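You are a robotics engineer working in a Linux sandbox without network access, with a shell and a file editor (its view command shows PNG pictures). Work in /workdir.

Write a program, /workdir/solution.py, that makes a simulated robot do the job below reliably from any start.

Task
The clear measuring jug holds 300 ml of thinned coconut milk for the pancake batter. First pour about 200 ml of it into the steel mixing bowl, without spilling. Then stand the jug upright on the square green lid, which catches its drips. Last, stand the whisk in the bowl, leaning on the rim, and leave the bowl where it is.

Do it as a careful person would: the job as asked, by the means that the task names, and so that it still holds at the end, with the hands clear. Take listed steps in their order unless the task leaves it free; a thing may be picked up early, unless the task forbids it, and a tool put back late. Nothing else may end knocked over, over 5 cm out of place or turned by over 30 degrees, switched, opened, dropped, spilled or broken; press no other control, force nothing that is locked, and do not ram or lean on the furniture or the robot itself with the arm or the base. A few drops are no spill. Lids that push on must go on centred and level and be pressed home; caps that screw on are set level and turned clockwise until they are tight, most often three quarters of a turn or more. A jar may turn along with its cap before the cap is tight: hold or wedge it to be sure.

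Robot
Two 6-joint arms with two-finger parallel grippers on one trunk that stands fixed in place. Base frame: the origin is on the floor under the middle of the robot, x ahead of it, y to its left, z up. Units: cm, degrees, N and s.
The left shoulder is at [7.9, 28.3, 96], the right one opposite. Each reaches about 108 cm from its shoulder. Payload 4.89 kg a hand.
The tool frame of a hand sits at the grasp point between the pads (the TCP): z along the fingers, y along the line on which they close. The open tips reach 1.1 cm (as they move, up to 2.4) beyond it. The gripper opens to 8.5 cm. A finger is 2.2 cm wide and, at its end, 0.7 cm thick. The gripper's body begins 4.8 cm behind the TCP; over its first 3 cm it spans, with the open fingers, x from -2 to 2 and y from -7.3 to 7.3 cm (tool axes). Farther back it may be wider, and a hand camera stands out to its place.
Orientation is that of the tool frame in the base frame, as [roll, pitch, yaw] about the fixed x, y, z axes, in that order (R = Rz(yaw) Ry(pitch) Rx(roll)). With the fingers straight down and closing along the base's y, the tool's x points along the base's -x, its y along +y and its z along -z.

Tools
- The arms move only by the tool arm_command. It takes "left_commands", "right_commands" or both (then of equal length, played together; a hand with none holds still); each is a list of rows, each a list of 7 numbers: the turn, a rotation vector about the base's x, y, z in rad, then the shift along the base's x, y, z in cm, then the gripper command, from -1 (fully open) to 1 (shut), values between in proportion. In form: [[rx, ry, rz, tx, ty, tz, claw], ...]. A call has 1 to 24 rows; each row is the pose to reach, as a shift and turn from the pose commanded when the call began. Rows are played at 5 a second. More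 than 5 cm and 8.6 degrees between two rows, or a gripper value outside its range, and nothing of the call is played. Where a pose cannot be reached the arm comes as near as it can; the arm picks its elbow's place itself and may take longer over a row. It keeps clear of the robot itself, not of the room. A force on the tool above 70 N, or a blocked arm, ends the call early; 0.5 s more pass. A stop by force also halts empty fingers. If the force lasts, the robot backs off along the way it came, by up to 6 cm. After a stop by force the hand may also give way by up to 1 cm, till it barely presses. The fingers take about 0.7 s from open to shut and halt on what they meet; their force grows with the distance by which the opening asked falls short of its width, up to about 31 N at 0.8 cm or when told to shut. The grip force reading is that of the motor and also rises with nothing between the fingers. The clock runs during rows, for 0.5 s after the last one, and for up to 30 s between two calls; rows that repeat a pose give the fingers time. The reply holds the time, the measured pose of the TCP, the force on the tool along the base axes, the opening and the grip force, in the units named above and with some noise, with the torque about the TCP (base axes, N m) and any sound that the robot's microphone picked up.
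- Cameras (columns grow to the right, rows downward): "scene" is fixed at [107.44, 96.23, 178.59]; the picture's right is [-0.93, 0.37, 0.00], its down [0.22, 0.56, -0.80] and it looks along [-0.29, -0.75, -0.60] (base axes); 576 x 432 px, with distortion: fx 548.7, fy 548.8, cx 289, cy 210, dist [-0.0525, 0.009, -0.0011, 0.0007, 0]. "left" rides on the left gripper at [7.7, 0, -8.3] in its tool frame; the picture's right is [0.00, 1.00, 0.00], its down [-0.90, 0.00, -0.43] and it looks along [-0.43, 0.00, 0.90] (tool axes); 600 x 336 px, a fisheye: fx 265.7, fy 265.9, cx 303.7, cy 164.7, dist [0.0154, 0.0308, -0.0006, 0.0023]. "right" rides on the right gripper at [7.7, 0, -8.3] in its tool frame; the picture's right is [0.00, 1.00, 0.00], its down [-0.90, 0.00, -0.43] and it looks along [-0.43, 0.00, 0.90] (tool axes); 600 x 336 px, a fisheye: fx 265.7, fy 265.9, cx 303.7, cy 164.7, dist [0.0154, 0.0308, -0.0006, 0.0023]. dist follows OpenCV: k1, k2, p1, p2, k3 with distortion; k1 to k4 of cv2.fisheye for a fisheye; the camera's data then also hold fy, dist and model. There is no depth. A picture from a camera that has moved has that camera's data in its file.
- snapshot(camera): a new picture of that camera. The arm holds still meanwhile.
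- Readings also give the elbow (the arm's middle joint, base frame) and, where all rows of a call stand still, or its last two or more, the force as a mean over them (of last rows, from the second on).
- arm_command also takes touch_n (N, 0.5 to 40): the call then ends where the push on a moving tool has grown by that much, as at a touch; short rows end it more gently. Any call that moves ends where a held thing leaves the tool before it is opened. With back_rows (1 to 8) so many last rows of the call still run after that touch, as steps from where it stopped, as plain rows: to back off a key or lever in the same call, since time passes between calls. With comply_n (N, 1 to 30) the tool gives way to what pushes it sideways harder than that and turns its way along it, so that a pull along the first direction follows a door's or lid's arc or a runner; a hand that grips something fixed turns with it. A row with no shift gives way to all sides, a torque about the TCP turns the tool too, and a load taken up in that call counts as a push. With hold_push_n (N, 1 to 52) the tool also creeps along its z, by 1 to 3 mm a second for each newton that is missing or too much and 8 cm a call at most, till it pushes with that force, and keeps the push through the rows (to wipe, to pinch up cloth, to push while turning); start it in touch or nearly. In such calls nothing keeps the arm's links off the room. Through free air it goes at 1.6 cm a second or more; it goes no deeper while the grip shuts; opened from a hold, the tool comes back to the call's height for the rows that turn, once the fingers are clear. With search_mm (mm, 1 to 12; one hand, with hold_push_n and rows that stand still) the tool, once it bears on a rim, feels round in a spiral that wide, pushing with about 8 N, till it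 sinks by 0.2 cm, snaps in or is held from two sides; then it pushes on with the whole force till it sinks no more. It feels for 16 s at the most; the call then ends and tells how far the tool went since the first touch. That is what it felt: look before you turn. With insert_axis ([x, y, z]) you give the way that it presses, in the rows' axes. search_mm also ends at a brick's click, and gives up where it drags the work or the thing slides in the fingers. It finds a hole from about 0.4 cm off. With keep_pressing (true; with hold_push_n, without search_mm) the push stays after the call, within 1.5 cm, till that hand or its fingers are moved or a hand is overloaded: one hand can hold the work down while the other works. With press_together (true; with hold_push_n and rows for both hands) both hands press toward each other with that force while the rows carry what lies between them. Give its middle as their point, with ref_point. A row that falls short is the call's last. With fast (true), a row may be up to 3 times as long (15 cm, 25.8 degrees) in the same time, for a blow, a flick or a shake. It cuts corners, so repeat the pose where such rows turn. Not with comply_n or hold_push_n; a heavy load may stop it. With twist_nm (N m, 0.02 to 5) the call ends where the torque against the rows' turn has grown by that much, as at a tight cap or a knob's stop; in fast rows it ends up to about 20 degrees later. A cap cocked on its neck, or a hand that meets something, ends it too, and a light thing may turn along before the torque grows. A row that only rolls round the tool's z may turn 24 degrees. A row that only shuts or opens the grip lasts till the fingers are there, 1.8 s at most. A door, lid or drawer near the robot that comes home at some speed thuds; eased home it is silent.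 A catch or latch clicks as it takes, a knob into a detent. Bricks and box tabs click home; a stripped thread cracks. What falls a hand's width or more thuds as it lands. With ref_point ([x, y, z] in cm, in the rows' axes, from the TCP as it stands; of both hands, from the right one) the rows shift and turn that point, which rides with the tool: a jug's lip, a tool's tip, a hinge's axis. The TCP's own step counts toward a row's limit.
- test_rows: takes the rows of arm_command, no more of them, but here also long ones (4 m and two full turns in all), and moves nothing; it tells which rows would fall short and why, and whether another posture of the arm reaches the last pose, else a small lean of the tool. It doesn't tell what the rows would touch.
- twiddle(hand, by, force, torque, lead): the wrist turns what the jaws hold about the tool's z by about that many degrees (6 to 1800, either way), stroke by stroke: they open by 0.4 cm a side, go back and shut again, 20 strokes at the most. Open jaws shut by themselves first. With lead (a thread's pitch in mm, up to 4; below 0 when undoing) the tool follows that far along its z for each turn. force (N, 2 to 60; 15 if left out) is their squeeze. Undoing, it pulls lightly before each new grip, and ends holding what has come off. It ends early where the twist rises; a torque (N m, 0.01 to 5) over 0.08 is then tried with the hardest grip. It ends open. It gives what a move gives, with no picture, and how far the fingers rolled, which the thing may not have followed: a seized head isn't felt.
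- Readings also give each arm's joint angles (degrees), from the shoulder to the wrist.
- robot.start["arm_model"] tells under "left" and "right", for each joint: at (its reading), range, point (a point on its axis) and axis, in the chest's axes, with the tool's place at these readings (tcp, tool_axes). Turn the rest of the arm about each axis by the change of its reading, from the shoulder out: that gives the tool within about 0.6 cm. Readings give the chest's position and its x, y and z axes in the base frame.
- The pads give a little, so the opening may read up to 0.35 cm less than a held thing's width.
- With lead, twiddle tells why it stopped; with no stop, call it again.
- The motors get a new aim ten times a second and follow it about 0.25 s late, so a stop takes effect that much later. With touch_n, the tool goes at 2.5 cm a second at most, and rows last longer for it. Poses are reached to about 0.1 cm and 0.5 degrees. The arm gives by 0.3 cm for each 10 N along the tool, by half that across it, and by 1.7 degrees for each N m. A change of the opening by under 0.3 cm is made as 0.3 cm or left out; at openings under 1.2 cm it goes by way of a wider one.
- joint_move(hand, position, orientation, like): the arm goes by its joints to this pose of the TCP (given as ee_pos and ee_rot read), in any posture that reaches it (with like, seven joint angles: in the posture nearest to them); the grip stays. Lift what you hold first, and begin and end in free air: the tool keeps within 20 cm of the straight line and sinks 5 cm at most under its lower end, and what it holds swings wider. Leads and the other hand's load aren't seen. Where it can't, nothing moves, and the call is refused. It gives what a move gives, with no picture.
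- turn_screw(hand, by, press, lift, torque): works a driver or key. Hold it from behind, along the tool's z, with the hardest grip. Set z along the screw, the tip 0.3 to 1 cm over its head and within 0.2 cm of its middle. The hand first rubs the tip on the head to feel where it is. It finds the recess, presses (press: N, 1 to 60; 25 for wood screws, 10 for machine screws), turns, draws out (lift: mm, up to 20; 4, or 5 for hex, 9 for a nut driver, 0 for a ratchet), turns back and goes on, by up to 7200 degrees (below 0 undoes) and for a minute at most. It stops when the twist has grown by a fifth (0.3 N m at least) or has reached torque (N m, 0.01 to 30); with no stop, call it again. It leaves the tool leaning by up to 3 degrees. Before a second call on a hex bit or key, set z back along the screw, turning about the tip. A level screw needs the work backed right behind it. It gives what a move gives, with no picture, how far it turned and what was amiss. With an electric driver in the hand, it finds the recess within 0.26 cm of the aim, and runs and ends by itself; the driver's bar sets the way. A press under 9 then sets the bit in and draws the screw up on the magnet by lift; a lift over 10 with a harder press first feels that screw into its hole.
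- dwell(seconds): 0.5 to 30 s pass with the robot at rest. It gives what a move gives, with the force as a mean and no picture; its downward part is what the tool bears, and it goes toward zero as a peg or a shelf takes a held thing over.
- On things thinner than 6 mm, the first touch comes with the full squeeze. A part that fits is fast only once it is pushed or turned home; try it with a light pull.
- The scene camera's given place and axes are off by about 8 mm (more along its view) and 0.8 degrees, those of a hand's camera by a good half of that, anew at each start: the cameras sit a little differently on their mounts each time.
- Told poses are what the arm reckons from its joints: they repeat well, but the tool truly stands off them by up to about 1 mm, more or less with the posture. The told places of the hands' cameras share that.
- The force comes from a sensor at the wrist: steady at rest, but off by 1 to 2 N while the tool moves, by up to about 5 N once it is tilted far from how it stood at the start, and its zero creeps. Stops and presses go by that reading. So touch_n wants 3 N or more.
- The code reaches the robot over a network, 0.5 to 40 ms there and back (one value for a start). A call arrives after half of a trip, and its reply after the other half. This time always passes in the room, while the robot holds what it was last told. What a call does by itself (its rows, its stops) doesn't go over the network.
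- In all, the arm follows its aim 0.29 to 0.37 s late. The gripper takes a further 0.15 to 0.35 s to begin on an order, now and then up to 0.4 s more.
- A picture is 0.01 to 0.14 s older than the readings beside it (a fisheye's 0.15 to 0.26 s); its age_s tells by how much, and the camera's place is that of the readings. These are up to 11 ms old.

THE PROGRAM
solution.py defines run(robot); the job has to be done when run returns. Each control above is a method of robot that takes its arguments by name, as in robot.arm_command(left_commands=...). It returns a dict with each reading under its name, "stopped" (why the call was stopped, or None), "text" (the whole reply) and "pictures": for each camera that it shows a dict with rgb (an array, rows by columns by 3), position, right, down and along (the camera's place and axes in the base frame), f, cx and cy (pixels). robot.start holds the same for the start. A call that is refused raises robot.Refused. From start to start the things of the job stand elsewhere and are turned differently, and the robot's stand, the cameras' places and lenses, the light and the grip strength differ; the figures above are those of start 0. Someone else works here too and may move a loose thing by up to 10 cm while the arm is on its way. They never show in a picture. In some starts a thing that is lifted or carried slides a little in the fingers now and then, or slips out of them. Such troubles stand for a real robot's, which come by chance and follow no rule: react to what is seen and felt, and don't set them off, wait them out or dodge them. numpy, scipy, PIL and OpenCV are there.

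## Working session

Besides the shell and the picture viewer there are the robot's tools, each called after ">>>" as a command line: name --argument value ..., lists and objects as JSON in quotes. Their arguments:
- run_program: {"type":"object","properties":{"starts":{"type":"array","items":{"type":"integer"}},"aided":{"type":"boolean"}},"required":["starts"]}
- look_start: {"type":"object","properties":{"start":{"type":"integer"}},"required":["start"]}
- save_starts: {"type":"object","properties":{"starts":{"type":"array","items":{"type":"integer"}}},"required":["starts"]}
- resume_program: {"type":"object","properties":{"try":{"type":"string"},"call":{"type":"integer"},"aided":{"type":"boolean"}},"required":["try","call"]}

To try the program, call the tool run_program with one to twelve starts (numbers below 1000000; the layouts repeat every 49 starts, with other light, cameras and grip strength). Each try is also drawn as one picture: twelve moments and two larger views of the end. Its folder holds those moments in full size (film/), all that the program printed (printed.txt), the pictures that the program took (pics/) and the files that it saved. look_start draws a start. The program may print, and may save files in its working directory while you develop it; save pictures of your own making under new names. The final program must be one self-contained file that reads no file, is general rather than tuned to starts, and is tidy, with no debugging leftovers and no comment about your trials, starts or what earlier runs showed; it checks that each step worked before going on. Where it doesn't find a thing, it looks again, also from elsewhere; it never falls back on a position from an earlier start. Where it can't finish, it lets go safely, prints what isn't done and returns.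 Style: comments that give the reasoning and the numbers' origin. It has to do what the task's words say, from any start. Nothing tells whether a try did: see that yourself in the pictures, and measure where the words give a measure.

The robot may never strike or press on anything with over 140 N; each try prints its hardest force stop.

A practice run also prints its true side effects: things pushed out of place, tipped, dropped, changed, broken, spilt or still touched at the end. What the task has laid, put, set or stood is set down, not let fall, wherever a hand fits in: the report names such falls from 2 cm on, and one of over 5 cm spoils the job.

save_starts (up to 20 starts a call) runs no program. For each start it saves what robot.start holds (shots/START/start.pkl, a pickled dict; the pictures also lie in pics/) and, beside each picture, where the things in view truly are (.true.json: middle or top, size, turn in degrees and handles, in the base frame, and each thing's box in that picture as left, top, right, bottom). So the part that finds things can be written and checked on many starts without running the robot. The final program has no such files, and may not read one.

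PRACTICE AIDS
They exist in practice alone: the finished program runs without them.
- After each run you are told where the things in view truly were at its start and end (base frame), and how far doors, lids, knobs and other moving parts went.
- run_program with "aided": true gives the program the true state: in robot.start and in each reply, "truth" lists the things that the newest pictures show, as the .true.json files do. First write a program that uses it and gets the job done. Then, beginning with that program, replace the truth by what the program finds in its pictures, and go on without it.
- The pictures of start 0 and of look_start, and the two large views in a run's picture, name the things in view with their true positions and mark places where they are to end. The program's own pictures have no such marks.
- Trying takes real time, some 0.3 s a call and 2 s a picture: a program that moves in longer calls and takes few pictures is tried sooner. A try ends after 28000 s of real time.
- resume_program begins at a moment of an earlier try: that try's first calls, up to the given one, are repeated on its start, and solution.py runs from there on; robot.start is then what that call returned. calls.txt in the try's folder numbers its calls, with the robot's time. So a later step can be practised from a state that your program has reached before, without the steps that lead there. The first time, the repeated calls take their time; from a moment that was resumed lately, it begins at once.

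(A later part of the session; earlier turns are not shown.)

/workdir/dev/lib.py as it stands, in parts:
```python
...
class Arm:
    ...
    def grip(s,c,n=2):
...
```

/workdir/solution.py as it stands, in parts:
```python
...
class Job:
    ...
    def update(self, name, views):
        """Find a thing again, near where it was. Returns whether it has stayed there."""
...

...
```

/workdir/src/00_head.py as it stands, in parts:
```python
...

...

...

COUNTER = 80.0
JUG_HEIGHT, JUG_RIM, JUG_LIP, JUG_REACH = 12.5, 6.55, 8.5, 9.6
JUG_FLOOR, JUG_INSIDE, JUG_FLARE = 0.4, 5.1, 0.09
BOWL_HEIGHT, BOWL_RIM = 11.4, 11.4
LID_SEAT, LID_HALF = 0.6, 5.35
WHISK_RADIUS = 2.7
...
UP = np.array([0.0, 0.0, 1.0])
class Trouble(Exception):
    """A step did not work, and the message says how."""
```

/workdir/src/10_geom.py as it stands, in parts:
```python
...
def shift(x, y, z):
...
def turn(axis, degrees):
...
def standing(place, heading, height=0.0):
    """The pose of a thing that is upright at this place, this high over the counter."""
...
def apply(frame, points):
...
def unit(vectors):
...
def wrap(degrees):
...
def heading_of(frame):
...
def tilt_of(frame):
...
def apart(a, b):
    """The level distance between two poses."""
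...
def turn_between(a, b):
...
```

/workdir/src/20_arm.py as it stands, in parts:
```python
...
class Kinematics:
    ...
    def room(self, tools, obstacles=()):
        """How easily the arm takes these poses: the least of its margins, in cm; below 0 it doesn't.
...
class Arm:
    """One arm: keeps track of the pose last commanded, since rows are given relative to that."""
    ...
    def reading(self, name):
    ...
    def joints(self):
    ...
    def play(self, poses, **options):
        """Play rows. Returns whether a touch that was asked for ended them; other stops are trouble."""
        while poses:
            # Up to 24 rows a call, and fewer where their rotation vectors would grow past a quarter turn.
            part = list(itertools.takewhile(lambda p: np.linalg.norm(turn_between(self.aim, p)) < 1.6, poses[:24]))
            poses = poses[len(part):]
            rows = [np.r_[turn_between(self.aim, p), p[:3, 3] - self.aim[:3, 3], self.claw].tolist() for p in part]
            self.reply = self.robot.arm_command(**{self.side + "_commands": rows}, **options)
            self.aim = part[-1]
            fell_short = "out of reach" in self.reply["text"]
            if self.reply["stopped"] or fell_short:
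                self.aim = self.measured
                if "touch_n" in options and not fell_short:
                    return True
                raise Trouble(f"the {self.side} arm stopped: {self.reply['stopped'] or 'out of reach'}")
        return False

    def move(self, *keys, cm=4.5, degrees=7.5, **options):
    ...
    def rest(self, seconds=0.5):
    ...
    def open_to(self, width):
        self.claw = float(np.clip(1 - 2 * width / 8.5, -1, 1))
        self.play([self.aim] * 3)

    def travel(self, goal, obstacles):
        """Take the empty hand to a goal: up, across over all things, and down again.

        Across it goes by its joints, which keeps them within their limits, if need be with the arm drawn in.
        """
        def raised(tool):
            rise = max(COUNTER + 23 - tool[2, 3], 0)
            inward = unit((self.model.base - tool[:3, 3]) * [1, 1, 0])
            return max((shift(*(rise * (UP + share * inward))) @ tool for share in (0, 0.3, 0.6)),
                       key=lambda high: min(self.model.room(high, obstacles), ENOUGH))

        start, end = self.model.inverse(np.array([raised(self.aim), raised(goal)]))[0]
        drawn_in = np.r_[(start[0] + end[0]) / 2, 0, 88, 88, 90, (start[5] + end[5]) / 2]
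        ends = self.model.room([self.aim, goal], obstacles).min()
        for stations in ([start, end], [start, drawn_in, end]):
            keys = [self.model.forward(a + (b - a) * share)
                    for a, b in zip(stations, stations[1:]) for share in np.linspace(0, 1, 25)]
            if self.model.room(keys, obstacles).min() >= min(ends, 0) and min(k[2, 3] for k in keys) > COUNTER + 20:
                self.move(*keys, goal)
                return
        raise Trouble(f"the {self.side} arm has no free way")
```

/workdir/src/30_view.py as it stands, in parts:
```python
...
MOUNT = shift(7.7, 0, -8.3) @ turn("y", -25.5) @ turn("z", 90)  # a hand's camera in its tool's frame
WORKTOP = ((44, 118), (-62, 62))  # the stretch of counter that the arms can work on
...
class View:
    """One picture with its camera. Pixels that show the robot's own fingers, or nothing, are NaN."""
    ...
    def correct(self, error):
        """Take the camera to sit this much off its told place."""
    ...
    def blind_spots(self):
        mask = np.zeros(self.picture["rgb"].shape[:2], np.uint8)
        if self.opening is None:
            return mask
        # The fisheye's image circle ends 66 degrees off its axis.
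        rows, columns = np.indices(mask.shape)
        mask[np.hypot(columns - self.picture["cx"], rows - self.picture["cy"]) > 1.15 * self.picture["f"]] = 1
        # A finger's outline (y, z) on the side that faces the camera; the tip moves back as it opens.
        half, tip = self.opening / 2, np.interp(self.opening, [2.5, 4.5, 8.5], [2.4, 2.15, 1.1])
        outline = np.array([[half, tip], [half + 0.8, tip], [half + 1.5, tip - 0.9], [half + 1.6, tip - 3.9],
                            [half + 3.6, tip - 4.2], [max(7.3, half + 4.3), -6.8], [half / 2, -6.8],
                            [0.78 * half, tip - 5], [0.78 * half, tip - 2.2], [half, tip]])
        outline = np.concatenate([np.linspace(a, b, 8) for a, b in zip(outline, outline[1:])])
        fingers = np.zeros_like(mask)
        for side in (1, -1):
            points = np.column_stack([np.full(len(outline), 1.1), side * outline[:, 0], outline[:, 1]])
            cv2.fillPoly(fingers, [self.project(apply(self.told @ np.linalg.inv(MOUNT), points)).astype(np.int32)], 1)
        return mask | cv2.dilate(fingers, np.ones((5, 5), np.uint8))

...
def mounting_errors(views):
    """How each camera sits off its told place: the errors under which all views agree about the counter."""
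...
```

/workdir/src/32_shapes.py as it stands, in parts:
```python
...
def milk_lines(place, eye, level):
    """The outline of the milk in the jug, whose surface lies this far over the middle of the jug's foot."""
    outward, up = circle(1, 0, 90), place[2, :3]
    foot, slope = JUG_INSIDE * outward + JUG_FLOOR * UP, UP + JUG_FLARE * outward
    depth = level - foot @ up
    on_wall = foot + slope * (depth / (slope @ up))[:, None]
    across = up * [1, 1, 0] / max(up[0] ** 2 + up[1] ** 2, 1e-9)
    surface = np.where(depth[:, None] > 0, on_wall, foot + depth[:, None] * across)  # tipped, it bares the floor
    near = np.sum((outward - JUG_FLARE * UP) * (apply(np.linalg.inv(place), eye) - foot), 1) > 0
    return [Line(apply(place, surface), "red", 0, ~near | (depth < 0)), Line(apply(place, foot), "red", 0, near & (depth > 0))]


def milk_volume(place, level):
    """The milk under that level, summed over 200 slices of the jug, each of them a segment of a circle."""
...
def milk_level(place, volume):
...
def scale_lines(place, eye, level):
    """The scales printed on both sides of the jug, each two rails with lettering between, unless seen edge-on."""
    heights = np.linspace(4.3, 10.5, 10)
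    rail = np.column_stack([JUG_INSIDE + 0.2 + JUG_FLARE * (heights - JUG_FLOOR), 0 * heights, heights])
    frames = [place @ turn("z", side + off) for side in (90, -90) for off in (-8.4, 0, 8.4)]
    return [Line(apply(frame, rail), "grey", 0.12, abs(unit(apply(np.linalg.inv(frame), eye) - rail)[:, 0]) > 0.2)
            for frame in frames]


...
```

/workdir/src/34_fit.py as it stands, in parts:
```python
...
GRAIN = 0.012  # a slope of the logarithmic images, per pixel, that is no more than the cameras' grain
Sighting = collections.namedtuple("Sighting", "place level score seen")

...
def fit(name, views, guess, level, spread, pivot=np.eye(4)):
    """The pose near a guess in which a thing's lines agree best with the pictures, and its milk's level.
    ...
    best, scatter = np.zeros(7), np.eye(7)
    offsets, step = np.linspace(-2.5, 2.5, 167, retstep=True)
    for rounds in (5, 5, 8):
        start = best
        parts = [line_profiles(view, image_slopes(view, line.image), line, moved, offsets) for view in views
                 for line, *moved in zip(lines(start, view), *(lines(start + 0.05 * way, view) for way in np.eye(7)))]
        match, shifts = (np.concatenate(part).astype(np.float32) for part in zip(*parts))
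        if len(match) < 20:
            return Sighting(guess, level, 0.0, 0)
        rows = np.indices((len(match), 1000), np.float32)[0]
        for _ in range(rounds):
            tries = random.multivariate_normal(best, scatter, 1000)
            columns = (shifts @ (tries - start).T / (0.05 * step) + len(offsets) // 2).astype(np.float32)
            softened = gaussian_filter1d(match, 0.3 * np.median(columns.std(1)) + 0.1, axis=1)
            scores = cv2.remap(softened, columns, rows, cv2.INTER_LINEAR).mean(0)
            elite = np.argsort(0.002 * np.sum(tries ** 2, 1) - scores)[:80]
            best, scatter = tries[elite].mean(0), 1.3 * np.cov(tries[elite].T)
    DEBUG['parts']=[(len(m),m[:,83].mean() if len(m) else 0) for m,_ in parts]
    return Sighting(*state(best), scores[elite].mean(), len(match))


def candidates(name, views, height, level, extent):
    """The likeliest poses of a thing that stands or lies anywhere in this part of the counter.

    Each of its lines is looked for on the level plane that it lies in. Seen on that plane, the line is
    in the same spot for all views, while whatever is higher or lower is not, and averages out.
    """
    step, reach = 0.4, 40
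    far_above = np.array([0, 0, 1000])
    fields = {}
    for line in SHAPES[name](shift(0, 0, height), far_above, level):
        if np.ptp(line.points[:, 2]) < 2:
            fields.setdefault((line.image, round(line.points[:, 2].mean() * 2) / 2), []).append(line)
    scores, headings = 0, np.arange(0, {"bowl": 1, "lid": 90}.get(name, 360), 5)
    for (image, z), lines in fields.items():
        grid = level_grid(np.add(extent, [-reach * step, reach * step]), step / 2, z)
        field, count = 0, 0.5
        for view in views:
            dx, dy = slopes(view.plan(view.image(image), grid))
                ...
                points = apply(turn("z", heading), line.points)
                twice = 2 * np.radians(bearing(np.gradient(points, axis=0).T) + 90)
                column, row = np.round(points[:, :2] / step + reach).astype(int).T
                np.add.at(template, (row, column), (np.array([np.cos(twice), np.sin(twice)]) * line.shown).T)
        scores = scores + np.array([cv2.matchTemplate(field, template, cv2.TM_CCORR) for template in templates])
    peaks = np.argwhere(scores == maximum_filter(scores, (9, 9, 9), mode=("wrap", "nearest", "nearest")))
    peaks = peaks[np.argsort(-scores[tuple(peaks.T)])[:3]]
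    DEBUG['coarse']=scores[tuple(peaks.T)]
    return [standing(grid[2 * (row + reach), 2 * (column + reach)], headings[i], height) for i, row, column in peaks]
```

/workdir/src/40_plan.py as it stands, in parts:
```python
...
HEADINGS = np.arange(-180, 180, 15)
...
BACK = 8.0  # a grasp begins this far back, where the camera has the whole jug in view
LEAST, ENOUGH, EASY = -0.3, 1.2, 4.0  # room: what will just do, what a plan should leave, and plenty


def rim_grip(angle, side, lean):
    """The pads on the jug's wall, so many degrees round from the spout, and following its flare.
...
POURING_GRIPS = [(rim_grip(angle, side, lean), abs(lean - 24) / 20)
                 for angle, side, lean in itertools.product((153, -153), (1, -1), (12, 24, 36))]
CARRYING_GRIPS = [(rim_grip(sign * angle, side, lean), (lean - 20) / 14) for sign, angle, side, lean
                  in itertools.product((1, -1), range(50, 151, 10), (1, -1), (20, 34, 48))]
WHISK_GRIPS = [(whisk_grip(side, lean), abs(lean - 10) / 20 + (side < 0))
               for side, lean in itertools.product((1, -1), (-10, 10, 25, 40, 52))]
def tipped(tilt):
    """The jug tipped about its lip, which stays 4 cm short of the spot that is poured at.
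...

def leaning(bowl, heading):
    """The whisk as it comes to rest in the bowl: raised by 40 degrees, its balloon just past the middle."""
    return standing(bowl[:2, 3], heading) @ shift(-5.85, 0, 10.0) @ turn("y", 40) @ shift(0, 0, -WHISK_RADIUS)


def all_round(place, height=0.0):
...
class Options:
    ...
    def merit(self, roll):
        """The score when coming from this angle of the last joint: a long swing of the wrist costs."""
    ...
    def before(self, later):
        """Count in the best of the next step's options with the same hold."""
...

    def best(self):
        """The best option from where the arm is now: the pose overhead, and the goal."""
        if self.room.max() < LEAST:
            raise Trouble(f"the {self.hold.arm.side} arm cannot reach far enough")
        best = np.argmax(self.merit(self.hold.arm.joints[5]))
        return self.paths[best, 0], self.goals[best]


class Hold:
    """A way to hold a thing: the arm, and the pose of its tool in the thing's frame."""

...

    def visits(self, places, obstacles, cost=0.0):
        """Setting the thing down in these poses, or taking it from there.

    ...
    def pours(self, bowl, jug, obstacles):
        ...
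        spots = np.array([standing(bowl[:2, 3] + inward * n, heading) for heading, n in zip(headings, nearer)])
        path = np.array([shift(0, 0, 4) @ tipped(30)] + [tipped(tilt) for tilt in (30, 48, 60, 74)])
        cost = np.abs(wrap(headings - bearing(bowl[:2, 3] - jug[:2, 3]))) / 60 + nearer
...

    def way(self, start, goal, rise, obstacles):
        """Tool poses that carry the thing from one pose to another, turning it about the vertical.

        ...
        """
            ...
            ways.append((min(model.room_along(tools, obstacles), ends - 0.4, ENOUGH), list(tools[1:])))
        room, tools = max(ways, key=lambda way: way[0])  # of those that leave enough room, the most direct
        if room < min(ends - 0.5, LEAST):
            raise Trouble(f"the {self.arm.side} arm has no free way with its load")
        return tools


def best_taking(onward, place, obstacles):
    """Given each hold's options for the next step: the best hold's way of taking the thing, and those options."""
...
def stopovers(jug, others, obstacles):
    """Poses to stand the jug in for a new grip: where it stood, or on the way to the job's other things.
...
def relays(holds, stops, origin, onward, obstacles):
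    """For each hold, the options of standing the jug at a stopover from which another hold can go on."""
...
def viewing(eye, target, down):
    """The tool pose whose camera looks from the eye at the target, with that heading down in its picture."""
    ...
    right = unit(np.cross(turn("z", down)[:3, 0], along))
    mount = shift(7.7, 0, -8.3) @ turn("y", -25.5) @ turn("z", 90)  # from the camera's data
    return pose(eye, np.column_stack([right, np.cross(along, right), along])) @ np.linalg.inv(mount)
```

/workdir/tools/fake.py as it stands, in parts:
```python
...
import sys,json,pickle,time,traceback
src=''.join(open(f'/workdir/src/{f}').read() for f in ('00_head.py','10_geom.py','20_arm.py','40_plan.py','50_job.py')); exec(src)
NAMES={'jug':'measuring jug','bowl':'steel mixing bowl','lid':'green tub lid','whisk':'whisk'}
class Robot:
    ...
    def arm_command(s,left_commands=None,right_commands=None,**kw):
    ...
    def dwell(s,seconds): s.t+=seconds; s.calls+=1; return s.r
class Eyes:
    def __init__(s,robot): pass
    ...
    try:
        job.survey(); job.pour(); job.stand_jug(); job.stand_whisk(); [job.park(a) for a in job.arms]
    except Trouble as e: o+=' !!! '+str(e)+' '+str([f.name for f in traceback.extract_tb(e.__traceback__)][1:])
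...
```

```bash
cd /workdir && cat > src/36_eyes.py <<'E'


# For each way of meeting a thing: how far off a guess may be (x, y, z, the turns about them, the milk's level),
# and the least score that counts as seen. That lies midway between the thing's score and the bare marble's,
# and lower where the jug hides the lid or the whisk's wires stand against the steel bowl.
SEEING = {
    "bowl": ([0.8, 0.8, 0, 0, 0, 0, 0], 0.3),
    "lid": ([0.6, 0.6, 0, 0, 0, 6, 0], 0.4),
    "jug": ([0.6, 0.6, 0, 0, 0, 3, 0.3], 0.3),
    "whisk": ([0.8, 0.6, 0, 0, 0, 4, 0], 0.33),
    "stacked lid": ([0.3, 0.3, 0, 0, 0, 3, 0], 0.12),
    "stacked jug": ([0.5, 0.5, 0.3, 2, 2, 2, 0.2], 0.3),
    "leaning whisk": ([0.5, 1.2, 0.4, 0, 3, 6, 0], 0.2),
    "held jug": ([0.4, 0.15, 0.6, 2, 3, 1.5, 0.3], 0.3),  # in the tool's axes: between the pads there is no play
    "held whisk": ([0.5, 0.1, 0.4, 0, 3, 1, 0], 0.2),
}


class Eyes:
    """Takes pictures, and finds things in them."""

    def __init__(self, robot):
        self.robot = robot
        self.errors = {}

    def view(self, camera, opening=None):
        view = View(camera, self.robot.snapshot(camera=camera)["pictures"][camera], opening)
        view.correct(self.errors.get(camera, np.eye(4)))
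        return view

    def calibrate(self, views):
        self.errors = mounting_errors(views)
        for view in views:
            view.correct(self.errors[view.name])

    def see(self, kind, views, guess, milk, tool=None):
        """The sighting of a thing near a guess, or None. A held thing turns about the tool."""
        spread, least = SEEING[kind]
        pivot = np.eye(4) if tool is None else np.linalg.inv(guess) @ tool
        sighting = fit(kind.split()[-1], views, guess, milk_level(guess, milk), spread, pivot)
        return sighting if sighting.score > least else None

    def guesses(self, name, views, milk, near=None):
        """Where a thing may be: anywhere, or as far from its last place as someone might have moved it."""
        extent = WORKTOP if near is None else near[:2, 3:] + [-13, 13]
        return candidates(name, views, milk_level(np.eye(4), milk), extent)


def best_of(sightings):
    return max(filter(None, sightings), key=lambda sighting: sighting.score, default=None)
E
python - <<'E'
s=open('/workdir/src/34_fit.py').read()
s=s.replace('def candidates(name, views, height, level, extent):','def candidates(name, views, level, extent):').replace('shift(0, 0, height), far_above','np.eye(4), far_above').replace('headings[i], height) for','headings[i]) for')
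s=s.replace('"place level score seen"','"place level score"').replace('Sighting(guess, level, 0.0, 0)','Sighting(guess, level, 0.0)').replace(', len(match))\n\n\ndef cand',')\n\n\ndef cand')
s=''.join(l for l in s.splitlines(True) if 'DEBUG' not in l)
open('/workdir/src/34_fit.py','w').write(s)
s=open('/workdir/src/30_view.py').read()
s=''.join(l for l in s.splitlines(True) if 'DEBUG' not in l)
open('/workdir/src/30_view.py','w').write(s)
s=open('/workdir/src/32_shapes.py').read()
s=s.replace('''    foot, slope = JUG_INSIDE * outward + JUG_FLOOR * UP, UP + JUG_FLARE * outward
''','''    foot = (JUG_INSIDE + 0.1) * outward + JUG_FLOOR * UP  # the white shows to the middle of the clear wall
    slope = UP + JUG_FLARE * outward
''').replace('JUG_INSIDE + 0.2 + JUG_FLARE','JUG_INSIDE + 0.3 + JUG_FLARE')
open('/workdir/src/32_shapes.py','w').write(s)
s=open('/workdir/src/00_head.py').read()
s=s.replace('0.4, 5.1, 0.09','0.4, 5.0, 0.09')
open('/workdir/src/00_head.py','w').write(s)

s=open('/workdir/src/20_arm.py').read()
s=s.replace('''        def raised(tool):
            rise = max(COUNTER + 23 - tool[2, 3], 0)
''','''        # The pads keep 7 cm over the tallest thing, and over the 16 cm of the small things on the counter.
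        over = COUNTER + max([16] + [height for *_, height in obstacles]) + 7

        def raised(tool):
            rise = max(over - tool[2, 3], 0)
''').replace('min(k[2, 3] for k in keys) > COUNTER + 20','min(k[2, 3] for k in keys) > over - 3')
s=s.replace('''            self.reply = self.robot.arm_command(**{self.side + "_commands": rows}, **options)
''','''            try:
                self.reply = self.robot.arm_command(**{self.side + "_commands": rows}, **options)
            except self.robot.Refused as refusal:
                raise Trouble(f"the {self.side} arm refused: {refusal}") from refusal
''')
open('/workdir/src/20_arm.py','w').write(s)

s=open('/workdir/src/40_plan.py').read()
a=s.index('    def best(self):'); b=s.index('class Hold:')
s=s[:a]+'''    def ranked(self):
        """The options within reach, the best from where the arm is now first: the pose overhead, and the goal."""
        order = np.argsort(-self.merit(self.hold.arm.joints[5]))
        return [(self.paths[i, 0], self.goals[i]) for i in order if self.room[i] >= LEAST]


'''+s[b:]
s=s.replace('''        if room < min(ends - 0.5, LEAST):
            raise Trouble(f"the {self.arm.side} arm has no free way with its load")
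        return tools
''','''        return tools if room >= min(ends - 0.5, LEAST) else None
''').replace('to another, turning it about the vertical.','to another, turning it about the vertical; or None.')
s=s.replace('''    mount = shift(7.7, 0, -8.3) @ turn("y", -25.5) @ turn("z", 90)  # from the camera's data
''','').replace('np.linalg.inv(mount)','np.linalg.inv(MOUNT)')
s=s.replace('''def leaning(bowl''','''def tilt_leaving(milk):
    """The tilt at which this much stays in the jug. The spout's V only runs freely 1.6 cm short of its tip."""
    def surplus(tilt):
        jug = turn("y", tilt)
        return milk_volume(jug, apply(jug, [JUG_LIP - 1.6, 0, JUG_HEIGHT])[2]) - np.clip(milk, 5, 900)

    return brentq(surplus, 0, 89)


def leaning(bowl''')
open('/workdir/src/40_plan.py','w').write(s)
E
cat > src/50_job.py <<'E'


# ---------------------------------------------------------------- the job

# Where the left camera stands, what it looks at, and which way is down in its picture; the right one
# mirrors this. The three survey views differ in slant and roll, which is what shows a camera's errors.
SURVEY = [((56, 22, 126), (74, 20), 0), ((72, 40, 120), (78, 20), -65), ((68, 2, 120), (78, 24), 60)]
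LOOKOUT = ((36, 60, 126), (74, 4), -55)
# The opening to come with, and the least and most that it may read round the jug's wall or the whisk's handle.
GRASPS = {"jug": (2.5, 0.2, 1.1), "whisk": (4.5, 1.5, 2.4)}
# The things as upright cylinders along their own x: where, radius, height.
BULK = {"bowl": [(0, BOWL_RIM, BOWL_HEIGHT)], "lid": [(0, 7.0, 1.1)],
        "jug": [(0, 6.7, 12.6), (-8, 1.5, 10.7), (7.5, 1.2, 12.6)],
        "whisk": [(-12, 2, 2.5), (-7, 2, 2.5), (-2, 2, 3), (4, 2.5, 5), (11, 3.5, 5.4)]}
READING_TILT = 42  # short of where the full jug begins to run, so the milk can be measured right over the bowl


def same_place(name, a, b):
    turned = abs(wrap(heading_of(a) - heading_of(b))) if name in GRASPS else 0
    return apart(a, b) < 1.5 and turned < 12


class Job:
    def __init__(self, robot):
        self.arms = [Arm(robot, side) for side in ("left", "right")]
        self.eyes = Eyes(robot)
        self.place = {}  # where each thing last stood or lay
        self.held = self.hold = self.first_grip = None
        self.milk = TOLD_MILK  # what the jug holds now
        self.full = None  # what it held before the first drop was poured

    # ------------------------------------------------------------ looking

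    def aim_camera(self, arm, eye, target, down):
        mirror = np.array([1, 1 if arm.side == "left" else -1, 1])
        arm.travel(viewing(eye * mirror, np.r_[target, COUNTER] * mirror, down * mirror[1]), self.obstacles())

    def park(self, arm):
        self.aim_camera(arm, *LOOKOUT)
        arm.open_to(WIDEST)

    def use(self, arm):
        """Only one arm at a time is over the counter; the other watches from the side."""
        self.park(self.other(arm))

    def other(self, arm):
        return self.arms[arm is self.arms[0]]

    def look(self, arm):
        arm.rest()  # a picture is up to 0.26 s old, and the arm must have stood still by then
        return self.eyes.view(arm.side, arm.reading("gripper_width"))

    def look_from_all_sides(self, arm):
        other = self.other(arm)
        return [self.look(arm), self.eyes.view(other.side, other.reading("gripper_width")), self.eyes.view("scene")]

    def kind(self, name, guess):
        """How a thing has to be looked for, given where it may be."""
        partner = {"jug": "lid", "lid": "jug"}.get(name)
        if partner in self.place and apart(guess, self.place[partner]) < LID_HALF + JUG_INSIDE:
            return "stacked " + name
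        return "leaning whisk" if name == "whisk" and tilt_of(guess) > 20 else name

    def see(self, name, views, guess):
        return self.eyes.see(self.kind(name, guess), views, guess, self.milk)

    def search(self, name, views):
        """The sighting of a thing wherever it is, or None."""
        guesses = self.eyes.guesses(name, views, self.milk)
        last = self.place.get(name)
        if name == "whisk" and last is not None and apart(last, self.place["bowl"]) < 1.5 * BOWL_RIM:
            turns = sorted(HEADINGS, key=abs)
            guesses = [leaning(self.place["bowl"], heading_of(last) + angle) for angle in turns] + guesses
        return next(filter(None, (self.see(name, views, guess) for guess in guesses)), None)

    def survey(self):
        """Find all four things from both hands' stations; what isn't found is looked for from further spots."""
        missing = list(BULK)
        for aside in ([0, 0, 0], [5, -6, -3], [-4, 8, 3]):
            views = []
            for arm in self.arms[::-1]:
                self.use(arm)
                for eye, target, down in SURVEY:
                    self.aim_camera(arm, np.add(eye, aside), np.add(target, aside[:2]), down)
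                    views.append(self.look(arm))
            views.append(self.eyes.view("scene"))
            if not self.eyes.errors:
                self.eyes.calibrate(views)
            for name in missing[:]:
                if sighting := self.search(name, views):
                    missing.remove(name)
                    self.place[name] = sighting.place
                    if name == "jug" and self.full is None:
                        self.milk = milk_volume(sighting.place, sighting.level)
            if not missing:
                return
        raise Lost("could not find the " + " or the ".join(missing))

    def glance(self, name, views):
        """Where a thing is now, given that it was last seen near by; or None."""
        last = self.place[name]
        sighting = self.see(name, views, last)
        if self.kind(name, last) == name:
            # A thing that was moved may still overlap its old outline, so a better place is always looked for.
            rival = self.see(name, views, self.eyes.guesses(name, views, self.milk, last)[0])
            if rival and (not sighting or rival.score > sighting.score + 0.06):
                sighting = rival
        return sighting and sighting.place

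    def confirm(self, arm, *names):
        """Check with an empty hand that things are in their places; if in doubt, survey the counter again."""
        views = self.look_from_all_sides(arm)
        seen = {name: self.glance(name, views) for name in names}
        if all(now is not None and same_place(name, now, self.place[name]) for name, now in seen.items()):
            self.place.update(seen)
        else:
            self.survey()

    def obstacles(self, *without):
        """The things on the counter as upright cylinders."""
        tops = [(apply(place, [x, 0, height]), radius) for name, place in self.place.items()
                if name not in without and name != self.held for x, radius, height in BULK[name]]
        return [(top[0], top[1], radius, top[2] - COUNTER) for top, radius in tops]

    # ------------------------------------------------------------ taking, carrying and setting down

    def holds(self, grips):
        return [Hold(arm, *grip) for arm in self.arms for grip in grips]

    @property
    def carried(self):
        return self.hold.arm.aim @ np.linalg.inv(self.hold.grip)

    def gripping(self, arm, name):
        _, least, most = GRASPS[name]
        return least < arm.reading("gripper_width") < most

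    def take(self, name, taking):
        """Take a thing up. Returns False if a close look shows that it has been moved."""
        hold, arm, planned = taking.hold, taking.hold.arm, self.place[name]

        def come_near():
            self.use(arm)
            arm.open_to(GRASPS[name][0])
            arm.travel(self.place[name] @ hold.grip @ shift(0, 0, -BACK), self.obstacles())

        come_near()
        self.confirm(arm, name)
        if not same_place(name, planned, self.place[name]):
            return False
        come_near()
        overhead, above, there, back = hold.visits(self.place[name][None], []).paths[0] @ hold.grip
        met = arm.move(there, cm=0.5, touch_n=8)
        if not met:
            arm.open_to(0)
        if met or not self.gripping(arm, name):
            arm.open_to(GRASPS[name][0])
            arm.move(back, cm=2)
            raise Trouble(f"the fingers missed the {name}")
        self.held, self.hold, self.first_grip = name, Hold(arm, hold.grip), hold.grip
        arm.move(above, cm=1.5)
        self.check_grip()
        arm.move(overhead, cm=3)
        return True

    def see_grip(self, milk=None):
        """Measure how the thing sits in the fingers now. Returns the sighting, or None."""
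        arm = self.hold.arm
        if self.held == "jug":
            # It may have slid down since the last look, and the milk may be more or less than expected.
            views = [self.look(arm)]
            guesses = itertools.product((0, 1.5), [self.milk] if milk is None else [milk - 25, milk, milk + 25])
        else:
            views, guesses = self.look_from_all_sides(arm), [(0, 0)]  # the hand's camera only sees the handle
        if not self.gripping(arm, self.held):
            raise Trouble(f"the {self.held} slipped out of the fingers")
        sighting = best_of(self.eyes.see("held " + self.held, views, self.carried @ shift(0, 0, -slide), volume, arm.aim)
                           for slide, volume in guesses)
        if sighting:
            self.hold.grip = np.linalg.inv(sighting.place) @ arm.aim
        return sighting

    def check_grip(self):
        """Before going on with the jug: it must not have slid by more than half of the pads' 4 cm."""
        sighting = self.see_grip()
        if self.held == "jug" and (not sighting or self.hold.grip[2, 3] - self.first_grip[2, 3] > 2):
            raise Trouble("the jug does not sit well in the fingers")

    def approach(self, options, aside=0.0):
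        """Carry the thing over the best goal that there is a way to, or so far short of it. Returns the goal."""
        arm, obstacles = self.hold.arm, self.obstacles()
        rise = 4.0 if self.held == "whisk" else 0.0  # the whisk's ends may swing over the jug on its lid
        for overhead, goal in options.ranked()[:40]:
            beside = shift(*(aside * unit((goal - goal @ self.hold.grip)[:3, 3] * [1, 1, 0]))) @ overhead
            stop = beside if arm.model.room(beside @ self.hold.grip, obstacles) > ENOUGH else overhead
            way = self.hold.way(self.carried, stop, rise * (apart(self.carried, stop) > 3), obstacles)
            if way:
                arm.move(*way, cm=3.5, degrees=7)
                return goal
        raise Trouble(f"the {arm.side} arm cannot take the {self.held} there")

    def come_over(self, name, options, aside=0.0):
        """Carry the thing over the bowl or the lid, following that if it has been moved. Returns the goal."""
        for _ in range(3):
            self.approach(options(), aside)
            last, now = self.place[name], self.glance(name, self.look_from_all_sides(self.hold.arm))
            if now is None:
                break
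            self.place[name] = now
            if same_place(name, last, now):
                return self.approach(options())
        raise Trouble(f"the {name} is not where it was")

    def lower(self, goal):
        """Bring the thing down on its place, let go and draw back."""
        arm, name = self.hold.arm, self.held
        arm.move(shift(0, 0, 4) @ goal @ self.hold.grip, cm=3)
        self.see_grip()
        tool = goal @ self.hold.grip
        arm.move(shift(0, 0, 1.2) @ tool, cm=1.5)
        # The jug goes on until it is felt to stand. The bowl is too light to be felt before it gives way.
        arm.move(shift(0, 0, -1.2 if name == "jug" else 0.2) @ tool, cm=0.25, touch_n=4)
        self.place[name] = goal
        self.held = self.hold = None
        arm.open_to(GRASPS[name][0])
        arm.move(arm.aim @ shift(0, 0, -BACK), cm=2)

    def let_go(self):
        """After trouble: put back what is still in the fingers."""
        if not self.held:
            return
        arm, place = self.hold.arm, self.place[self.held]
        arm.rest()
        if not self.gripping(arm, self.held):
            self.place[self.held] = standing(self.carried[:2, 3], heading_of(self.carried))
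            self.held = self.hold = None
        elif apart(self.carried, place) < 5:
            self.lower(place)
        else:
            turns = HEADINGS if self.held == "jug" else np.zeros(1)
            places = np.array([place @ turn("z", angle) for angle in turns])
            self.lower(self.approach(self.hold.visits(places, self.obstacles(), abs(turns) / 10)))

    def stopover(self, holds, onward):
        stops = stopovers(self.place["jug"], [self.place[n] for n in ("bowl", "lid", "whisk")], self.obstacles("jug"))
        return relays(holds, stops, self.place["jug"], onward, self.obstacles("jug"))

    def stand_by_the_way(self, options):
        arm = self.hold.arm
        self.lower(self.approach(options))
        self.confirm(arm, "jug")

    def fetch_jug(self, onward):
        """Take the jug in a hold with which it can go on; if it stands badly for that, first stand it better."""
        wanted = min(ENOUGH, max(later.room.max() for later in onward()))
        for _ in range(6):
            jug, obstacles = self.place["jug"], self.obstacles("jug")
            taking, _ = best_taking(onward(), jug, obstacles)
            if taking.room[0] >= max(wanted, LEAST):
                if self.take("jug", taking):
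                    return
                continue
            holds = [hold for hold in self.holds(CARRYING_GRIPS) if hold.visits(jug[None], obstacles).room[0] > LEAST]
            if not holds:
                break
            taking, later = best_taking(self.stopover(holds, onward()), jug, obstacles)
            if taking.score[0] < HOPELESS:
                break
            if self.take("jug", taking):
                self.stand_by_the_way(later)
                wanted = LEAST
        raise Trouble("neither arm can take the jug there")

    # ------------------------------------------------------------ pouring

    def onto_lid(self, hold):
        return hold.visits(all_round(self.place["lid"], LID_SEAT), self.obstacles("jug", "lid"))

    def pouring(self, holds):
        """The options for pouring, if possible only those from which the lid can be reached as well."""
        def pours():
            return [hold.pours(self.place["bowl"], self.place["jug"], self.obstacles("jug")) for hold in holds]

        through = [option.before(self.onto_lid(option.hold)) for option in pours()]
        return through if max(option.room.max() for option in through) > (LEAST if self.held else 0.5) else pours()

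    def tip(self, spot, tilt, degrees=4.0):
        """Tip the jug about its lip to this tilt, by so many degrees a row."""
        now = tilt_of(self.carried)
        tilts = np.linspace(now, tilt, int(abs(tilt - now) / 4) + 2)[1:]
        self.hold.arm.move(*[spot @ tipped(t) @ self.hold.grip for t in tilts], cm=2, degrees=degrees)

    def read_milk(self, expected):
        sighting = self.see_grip(expected)
        if not sighting:
            raise Trouble("the milk in the jug cannot be seen")
        return milk_volume(sighting.place, sighting.level)

    def pour(self):
        """Pour in portions, measuring what is left after each, since what is too much can't be taken back."""
        self.fetch_jug(lambda: self.pouring(self.holds(POURING_GRIPS)))
        spot = self.come_over("bowl", lambda: self.pouring([self.hold])[0])
        arm = self.hold.arm
        arm.move(spot @ tipped(30) @ self.hold.grip, cm=2)
        try:
            self.tip(spot, READING_TILT)
            upright, self.milk = self.milk, self.read_milk(self.milk)
            if self.full is None:
                self.full = self.milk = np.median([TOLD_MILK, upright, self.milk])
            keep, lag = self.full - TO_POUR, 0.0  # lag: how much further than reckoned the jug has to be tipped
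            for _ in range(8):
                if self.has_poured():
                    return
                if self.hold.grip[2, 3] - self.first_grip[2, 3] > 2:
                    raise Trouble("the jug is sliding out of the fingers")
                # A degree of tilt is 13 ml, and the tilt is only known to 2 degrees: so a quarter is held back.
                surplus = self.milk - keep
                aim = keep + (surplus / 4 if surplus > 25 else 2)
                tilt = min(tilt_leaving(aim) + lag, STEEPEST)
                self.tip(spot, min(tilt_leaving(self.milk) + lag, tilt) - 5)
                self.milk = aim
                self.tip(spot, tilt, degrees=0.7)
                arm.rest(4)  # until the stream has thinned to a trickle
                self.tip(spot, READING_TILT)
                self.milk = self.read_milk(aim)
                lag = tilt - tilt_leaving(self.milk)
        finally:
            self.tip(spot, 30)
            arm.move(shift(0, 0, 4) @ arm.aim)

    def has_poured(self):
        return self.full is not None and self.full - self.milk > TO_POUR - 7

    # ------------------------------------------------------------ the jug and the whisk

    def stand_jug(self):
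        def onward():
            return [self.onto_lid(hold) for hold in self.holds(CARRYING_GRIPS)]

        if self.held and self.onto_lid(self.hold).room.max() < LEAST:
            self.stand_by_the_way(self.stopover([self.hold], onward())[0])
        if not self.held:
            self.fetch_jug(onward)
        arm = self.hold.arm
        # From straight above the milk would hide the lid, so the last look at it is from 9 cm beside.
        self.lower(self.come_over("lid", lambda: self.onto_lid(self.hold), aside=9))
        self.confirm(arm, "jug", "lid")

    def jug_is_on_lid(self):
        """Within 1.2 cm of the middle the foot is borne all round, and the lid's low rim tilts it by 3 degrees."""
        jug = self.place["jug"]
        return self.held != "jug" and apart(jug, self.place["lid"]) < 1.2 and tilt_of(jug) < 7

    def into_bowl(self, hold):
        return hold.visits(np.array([leaning(self.place["bowl"], heading) for heading in HEADINGS]),
                           self.obstacles("bowl", "whisk"))

    def stand_whisk(self):
        taking, _ = best_taking([self.into_bowl(hold) for hold in self.holds(WHISK_GRIPS)],
                                self.place["whisk"], self.obstacles("whisk"))
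        if taking.room[0] < LEAST:
            raise Trouble("neither arm can take the whisk to the bowl")
        if self.take("whisk", taking):
            self.lower(self.come_over("bowl", lambda: self.into_bowl(self.hold)))
            self.confirm(taking.hold.arm, "bowl", "whisk")

    def whisk_is_in_bowl(self):
        whisk = self.place["whisk"]
        balloon = whisk @ shift(11, 0, WHISK_RADIUS)
        return self.held != "whisk" and apart(balloon, self.place["bowl"]) < 6 and tilt_of(whisk) > 25

    # ------------------------------------------------------------ all in order

    def undone(self):
        """The steps that remain, going by what was last seen."""
        steps = [("pouring 200 ml into the bowl", self.has_poured, self.pour),
                 ("standing the jug on the lid", self.jug_is_on_lid, self.stand_jug),
                 ("standing the whisk in the bowl", self.whisk_is_in_bowl, self.stand_whisk)]
        return [(text, step) for text, done, step in steps if len(self.place) < len(BULK) or not done()]

    def work(self):
        """Do the next step until none is left. After trouble, put things back, find them anew and go on."""
        in_order = False
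        for _ in range(14):
            try:
                if not in_order:
                    self.let_go()
                    self.survey()
                    in_order = True
                if not self.undone():
                    return
                _, step = self.undone()[0]
                step()
            except Trouble as trouble:
                print(f"Trouble: {trouble}.")
                in_order = False
                if isinstance(trouble, Lost):
                    return

    def withdraw(self):
        self.let_go()
        for arm in sorted(self.arms, key=lambda arm: -arm.aim[0, 3]):  # first the one that is further out
            self.park(arm)


def run(robot):
    job = Job(robot)
    job.work()
    try:
        job.withdraw()
    except Trouble as trouble:
        print(f"Trouble: {trouble}.")
    undone = [text for text, _ in job.undone()]
    print("Not done: " + "; ".join(undone) + "." if undone else f"Done, with {job.full - job.milk:.0f} ml poured.")
E
python - <<'E'
s=open('/workdir/src/00_head.py').read()
s=s.replace('COUNTER = 80.0\n','TOLD_MILK, TO_POUR = 300.0, 200.0\nWIDEST = 8.5\nCOUNTER = 80.0\n')
s+='''

class Lost(Trouble):
    """A thing is nowhere to be seen, so trying again won't help."""
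'''
open('/workdir/src/00_head.py','w').write(s)
s=open('/workdir/src/40_plan.py').read()
s=s.replace('''what a plan should leave, and plenty
''','''what a plan should leave, and plenty
HOPELESS = -900  # a score below this has a step in it that is out of reach
STEEPEST = 74  # the jug is never tipped further; less than 40 ml would stay in it
''').replace('(30, 48, 60, 74)','(30, 48, 60, STEEPEST)')
open('/workdir/src/40_plan.py','w').write(s)
s=open('/workdir/src/20_arm.py').read()
s=s.replace('''        self.claw = float(np.clip(1 - 2 * width / 8.5, -1, 1))
        self.play([self.aim] * 3)
''','''        claw = 1 - 2 * width / WIDEST
        if claw != self.claw:
            self.claw = claw
            self.play([self.aim] * 3)
''')
s=s.replace('''        # The pads keep 7 cm over''','''        if np.allclose(goal, self.aim, atol=1e-3):
            return
        if np.linalg.norm((goal - self.aim)[:3, 3]) < 3 and np.linalg.norm(turn_between(self.aim, goal)) < 0.25:
            self.move(goal)
            return
        # The pads keep 7 cm over''')
open('/workdir/src/20_arm.py','w').write(s)

s=open('/workdir/tools/fake.py').read()
s=s.replace("('00_head.py','10_geom.py','20_arm.py','40_plan.py','50_job.py')","('00_head.py','10_geom.py','20_arm.py','30_view.py','32_shapes.py','34_fit.py','36_eyes.py','40_plan.py','50_job.py')")
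a=s.index('class Eyes:'); b=s.index('rng=')
s=s[:a]+'''Robot.Refused=KeyError
class Eyes:
    def __init__(s,robot): s.errors=1
    def view(s,*a): return None
    def see(s,kind,views,guess,milk,tool=None):
        if kind=='held jug': milk=job.milk
        return Sighting(guess,milk_level(guess,milk),1.)
    def guesses(s,name,views,milk,near=None): return [job.place.get(name,TRUE[name])]
'''+s[b:]
s=s.replace("job.survey(); job.pour(); job.stand_jug(); job.stand_whisk(); [job.park(a) for a in job.arms]","job.survey(); job.pour(); job.stand_jug(); job.stand_whisk(); job.withdraw(); assert not job.undone(),job.undone()")
open('/workdir/tools/fake.py','w').write(s)
E
export OMP_NUM_THREADS=1; (python tools/fake.py 0 0 $(seq 0 24) > /tmp/o0 2>&1 & python tools/fake.py 0 0 $(seq 25 48) > /tmp/o1 2>&1; wait); cat /tmp/o0 /tmp/o1
```

```text
 0 176s 103 room 2.6 cpu 3.3 | jug R 5.6 q6 -155 ->q6 -127 5cm -26 | jug L 3.9 q6 155 ->q6 147 26cm -15 | whisk L 4.3 q6 104 ->q6 3 44cm -93
 1 146s 82 room -0.0 cpu 1.2 | jug L 4.0 q6 87 ->q6 -167 32cm 76 | whisk L 3.6 q6 116 ->q6 3 36cm -67
 2 174s 102 room 2.5 cpu 3.3 | jug R 4.7 q6 -124 ->q6 23 16cm -154 | jug L 4.9 q6 -145 ->q6 -158 27cm -30 | whisk L 4.5 q6 -78 ->q6 -84 29cm 20
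 3 139s 81 room 1.3 cpu 1.2 | jug L 3.0 q6 85 ->q6 -159 22cm 100 | whisk L 5.1 q6 -90 ->q6 -50 36cm 45
 4 134s 80 room 3.6 cpu 1.2 | jug L 4.4 q6 96 ->q6 117 39cm -6 | whisk L 4.5 q6 -87 ->q6 -80 32cm 37
 5 159s 87 room 1.2 cpu 1.3 | jug L 2.5 q6 -131 ->q6 -161 32cm -46 | whisk L 3.7 q6 -108 ->q6 -83 29cm 57
 6 159s 95 room 1.7 cpu 3.2 | jug L 5.5 q6 155 ->q6 53 5cm -89 | jug L 4.1 q6 160 ->q6 102 59cm -90 | whisk L 6.2 q6 -25 ->q6 -27 51cm 38
 7 134s 79 room 1.8 cpu 1.3 | jug L 5.6 q6 135 ->q6 149 52cm -18 | whisk L 2.7 q6 123 ->q6 64 49cm -44
 8 155s 86 room 1.2 cpu 1.4 | jug L 3.0 q6 -111 ->q6 162 32cm -102 | whisk L 6.0 q6 145 ->q6 151 56cm 42
 9 137s 81 room 1.6 cpu 1.4 | jug L 2.7 q6 -127 ->q6 -152 40cm -50 | whisk L 4.5 q6 -47 ->q6 -47 43cm 27
10 137s 81 room 1.3 cpu 1.3 | jug L 1.4 q6 -168 ->q6 -162 20cm -6 | whisk L 6.6 q6 -59 ->q6 -56 29cm 33
11 175s 103 room 1.0 cpu 2.7 | jug R 4.5 q6 115 ->q6 135 10cm -14 | jug L 3.7 q6 -154 ->q6 -156 21cm -15 | whisk L 1.0 q6 -83 ->q6 -15 34cm 74
12 178s 103 room 0.6 cpu 2.5 | jug R 5.6 q6 155 ->q6 57 0cm 86 | jug L 0.6 q6 125 ->q6 132 36cm -15 | whisk L 5.0 q6 83 ->q6 79 44cm 8
13 171s 102 room 1.3 cpu 1.7 | jug R 4.4 q6 28 ->q6 102 5cm -63 | jug L 2.5 q6 -160 ->q6 -162 21cm -15 | whisk L 2.4 q6 -86 ->q6 -74 26cm 26
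14 178s 104 room 3.8 cpu 2.7 | jug R 6.0 q6 154 ->q6 22 16cm 126 | jug L 5.4 q6 82 ->q6 116 20cm 15 | whisk L 4.5 q6 -140 ->q6 -131 19cm 38
15 160s 96 room 1.8 cpu 2.8 | jug L 3.9 q6 154 ->q6 102 10cm -44 | jug L 3.5 q6 -146 ->q6 -147 44cm -30 | whisk L 4.5 q6 -138 ->q6 -80 41cm 95
16 136s 81 room 1.4 cpu 1.3 | jug L 1.4 q6 168 ->q6 127 46cm -66 | whisk L 4.5 q6 1 ->q6 84 39cm 114
17 137s 81 room 1.9 cpu 1.2 | jug L 2.5 q6 -135 ->q6 -124 28cm -6 | whisk L 7.7 q6 1 ->q6 6 31cm 33
18 150s 84 room 1.3 cpu 1.3 | jug L 4.7 q6 -120 ->q6 163 33cm -94 | whisk L 6.1 q6 115 ->q6 41 51cm -45
19 133s 79 room 2.0 cpu 1.2 | jug L 2.5 q6 82 ->q6 138 36cm 26 | whisk L 6.1 q6 -63 ->q6 -69 28cm 7
20 135s 79 room 3.6 cpu 1.1 | jug L 6.6 q6 122 ->q6 146 28cm 6 | whisk L 4.5 q6 102 ->q6 77 42cm -17
21 157s 86 room 0.9 cpu 1.3 | jug L 4.7 q6 -154 ->q6 163 28cm -60 | whisk L 3.7 q6 67 ->q6 150 39cm 74
22 173s 101 room 3.3 cpu 2.9 | jug R 5.9 q6 -154 ->q6 -99 5cm -46 | jug L 4.2 q6 -155 ->q6 -153 26cm -15 | whisk L 3.3 q6 -52 ->q6 -25 39cm 39
23 154s 86 room 2.7 cpu 1.4 | jug L 3.6 q6 -151 ->q6 147 44cm -88 | whisk L 4.7 q6 -60 ->q6 -42 44cm 33
24 139s 80 room 1.2 cpu 1.1 | jug L 2.7 q6 60 ->q6 -167 37cm 96 | whisk L 6.5 q6 -108 ->q6 -86 47cm 59
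25 132s 80 room 1.8 cpu 1.3 | jug L 5.5 q6 82 ->q6 112 24cm 9 | whisk L 5.1 q6 123 ->q6 121 44cm 14
26 148s 85 room 1.6 cpu 1.4 | jug L 4.9 q6 -144 ->q6 -162 35cm -40 | whisk L 8.6 q6 102 ->q6 110 52cm 29
27 180s 105 room 1.2 cpu 3.5 | jug R 6.1 q6 153 ->q6 57 16cm 94 | jug L 3.1 q6 -154 ->q6 -164 32cm -30 | whisk L 2.2 q6 107 ->q6 2 30cm -64
28 139s 82 room 2.1 cpu 1.4 | jug L 3.1 q6 -163 ->q6 -78 29cm 56 | whisk L 6.6 q6 -65 ->q6 -60 35cm 42
29 138s 80 room 1.9 cpu 1.4 | jug L 3.7 q6 156 ->q6 125 25cm -40 | whisk L 4.3 q6 -60 ->q6 -66 31cm 18
30 176s 101 room 1.6 cpu 3.3 | jug R 4.0 q6 14 ->q6 101 0cm -80 | jug L 2.9 q6 157 ->q6 125 27cm -45 | whisk L 3.0 q6 65 ->q6 63 51cm 13
31 162s 96 room 1.9 cpu 2.5 | jug L 3.6 q6 145 ->q6 82 10cm -48 | jug L 2.0 q6 -160 ->q6 -146 44cm -15 | whisk L 8.1 q6 -24 ->q6 -24 35cm 16
32 157s 86 room 1.7 cpu 1.2 | jug L 3.1 q6 -163 ->q6 145 23cm -64 | whisk L 5.3 q6 -80 ->q6 -63 50cm 48
33 134s 80 room 3.3 cpu 1.3 | jug L 7.6 q6 118 ->q6 153 36cm 8 | whisk L 3.7 q6 -47 ->q6 -48 29cm 26
34 129s 79 room 4.8 cpu 1.2 | jug L 8.0 q6 85 ->q6 104 32cm -6 | whisk L 5.1 q6 91 ->q6 97 29cm 5
35 170s 100 room 1.7 cpu 2.6 | jug L 2.4 q6 144 ->q6 89 5cm -48 | jug L 3.2 q6 -161 ->q6 -160 26cm -15 | whisk L 4.8 q6 48 ->q6 141 25cm 69
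36 189s 106 room 2.2 cpu 2.7 | jug R 4.4 q6 143 ->q6 97 16cm 52 | jug L 2.5 q6 -161 ->q6 140 28cm -75 | whisk L 6.3 q6 -50 ->q6 -42 32cm 23
37 131s 78 room 2.0 cpu 1.1 | jug L 2.6 q6 92 ->q6 126 21cm 18 | whisk L 6.7 q6 19 ->q6 15 47cm 22
38 175s 101 room 0.7 cpu 2.1 | jug L 4.3 q6 -156 ->q6 -135 0cm 20 | jug L 2.9 q6 151 ->q6 162 43cm -15 | whisk L 0.7 q6 -60 ->q6 -18 36cm 59
39 132s 79 room 1.6 cpu 0.9 | jug L 5.7 q6 125 ->q6 129 26cm -12 | whisk L 2.6 q6 -45 ->q6 -55 36cm 16
40 132s 79 room 2.1 cpu 1.1 | jug L 2.6 q6 137 ->q6 144 23cm -8 | whisk L 2.9 q6 125 ->q6 58 39cm -54
41 145s 83 room 2.6 cpu 1.1 | jug L 3.2 q6 -123 ->q6 121 60cm -146 | whisk L 4.5 q6 -63 ->q6 -69 40cm 31
42 172s 102 room 3.2 cpu 3.0 | jug R 6.2 q6 122 ->q6 146 0cm -24 | jug L 4.8 q6 -142 ->q6 -157 25cm -30 | whisk L 6.5 q6 -93 ->q6 -68 36cm 47
43 132s 70 room 0.6 cpu 2.5 | jug L 2.0 q6 -164 ->q6 -134 5cm 32 | jug L 1.8 q6 121 !!! the left arm cannot take the jug there ['stand_jug', 'come_over', 'approach']
44 132s 79 room 4.2 cpu 1.5 | jug L 7.9 q6 123 ->q6 150 30cm 6 | whisk L 8.6 q6 77 ->q6 73 30cm -9
45 134s 80 room 1.6 cpu 1.1 | jug L 4.9 q6 96 ->q6 122 33cm 2 | whisk L 2.2 q6 -94 ->q6 -71 34cm 50
46 176s 102 room 1.8 cpu 3.2 | jug R 8.6 q6 134 ->q6 23 0cm 98 | jug R 1.8 q6 -115 ->q6 -160 37cm 15 | whisk L 6.8 q6 -87 ->q6 -84 29cm 37
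47 134s 79 room 1.8 cpu 1.3 | jug L 2.1 q6 166 ->q6 143 40cm -46 | whisk L 2.8 q6 102 ->q6 53 38cm -43
48 133s 79 room 3.5 cpu 1.2 | jug L 4.0 q6 127 ->q6 110 44cm -44 | whisk L 4.5 q6 -41 ->q6 -46 41cm 17
```

```bash
cd /workdir && cat > /tmp/b.py <<'E'
import sys; sys.argv=['x','0','0','43']
exec(open('/workdir/tools/fake.py').read())
np.set_printoptions(precision=1,suppress=True,linewidth=200)
for k,v in job.place.items(): print(k,v[:3,3],heading_of(v))
h=job.hold; print('carried',job.carried[:3,3],heading_of(job.carried),tilt_of(job.carried),h.arm.joints, h.arm.model.room(h.arm.aim,job.obstacles()))
print(h.grip)
op=job.onto_lid(h); print(op.room,op.roll)
src=open('/workdir/src/40_plan.py').read().replace("        room, tools = max(ways","        print(ends,np.array([w[0] for w in ways]).reshape(6,6))\n        room, tools = max(ways")
g=dict(globals()); exec(src,g)
for ov,goal in op.ranked()[:3]:
    print(heading_of(goal)); g['Hold'].way(h,job.carried,ov,0,job.obstacles())
E
python /tmp/b.py
```

```text
43 132s 70 room 0.6 cpu 2.7 | jug L 2.0 q6 -164 ->q6 -134 5cm 32 | jug L 1.8 q6 121 !!! the left arm cannot take the jug there ['stand_jug', 'come_over', 'approach']
bowl [104.1  32.8  80. ] -94.0
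lid [ 73.7 -31.3  80. ] -101.0
jug [99.8  4.1 80. ] 45.0
whisk [63.9 26.5 80. ] 83.0
carried [108.6  17.1  98.2] 114.99999999999997 29.999999999999964 [   3.7   61.2   27.9  141.    76.8 -164. ] 1.7980872454842056
[[-0.4 -0.9 -0.2 -5.5]
 [-0.7  0.5 -0.6  2.8]
 [ 0.6 -0.1 -0.8 10.9]
 [ 0.   0.   0.   1. ]]
[-27.2 -30.6 -32.8 -33.8 -33.4 -31.7 -28.8 -24.8 -19.8 -14.1  -8.   -2.    2.2   4.8   5.9   5.8   2.5  -2.4  -1.7  -4.4  -8.3 -12.4 -17.7 -22.8] [ -67.9  -53.8  -41.3  -30.   -19.3   -8.9    1.6   12.8   25.3   39.4   55.9   74.7   94.7  114.5  132.8  149.1  164.2  178.5 -167.  -151.9 -135.6 -118.3 -100.6  -83.6]
14.999999999999998
1.7980872454842056 [[-99.  -99.  -99.  -30.  -28.9 -34.5]
 [-99.  -99.  -99.  -19.8 -17.9 -24.6]
 [-99.  -99.  -99.  -11.3  -9.4 -16. ]
 [-99.  -99.  -99.   -3.9  -2.1  -8.5]
 [-99.  -99.  -99.   -0.4  -0.5  -2.1]
 [-99.  -99.  -99.   -0.4  -0.8  -2.1]]
29.999999999999996
1.7980872454842056 [[-99.  -99.  -99.  -30.4 -29.2 -34.7]
 [-99.  -99.  -99.  -20.  -17.9 -24.6]
 [-99.  -99.  -99.  -11.5  -9.5 -16. ]
 [-99.  -99.  -99.   -4.1  -2.1  -8.5]
 [-99.  -99.  -99.   -0.4  -0.5  -2. ]
 [-99.  -99.  -99.   -0.4  -0.8  -2.1]]
45.0
1.7980872454842056 [[-99.  -99.  -99.  -30.9 -29.4 -35. ]
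 [-99.  -99.  -99.  -20.1 -17.9 -24.7]
 [-99.  -99.  -99.  -11.6  -9.4 -16.1]
 [-99.  -99.  -99.   -4.2  -2.1  -8.6]
 [-99.  -99.  -99.   -0.5  -0.5  -2.2]
 [-99.  -99.  -99.   -0.5  -0.8  -2.1]]
```

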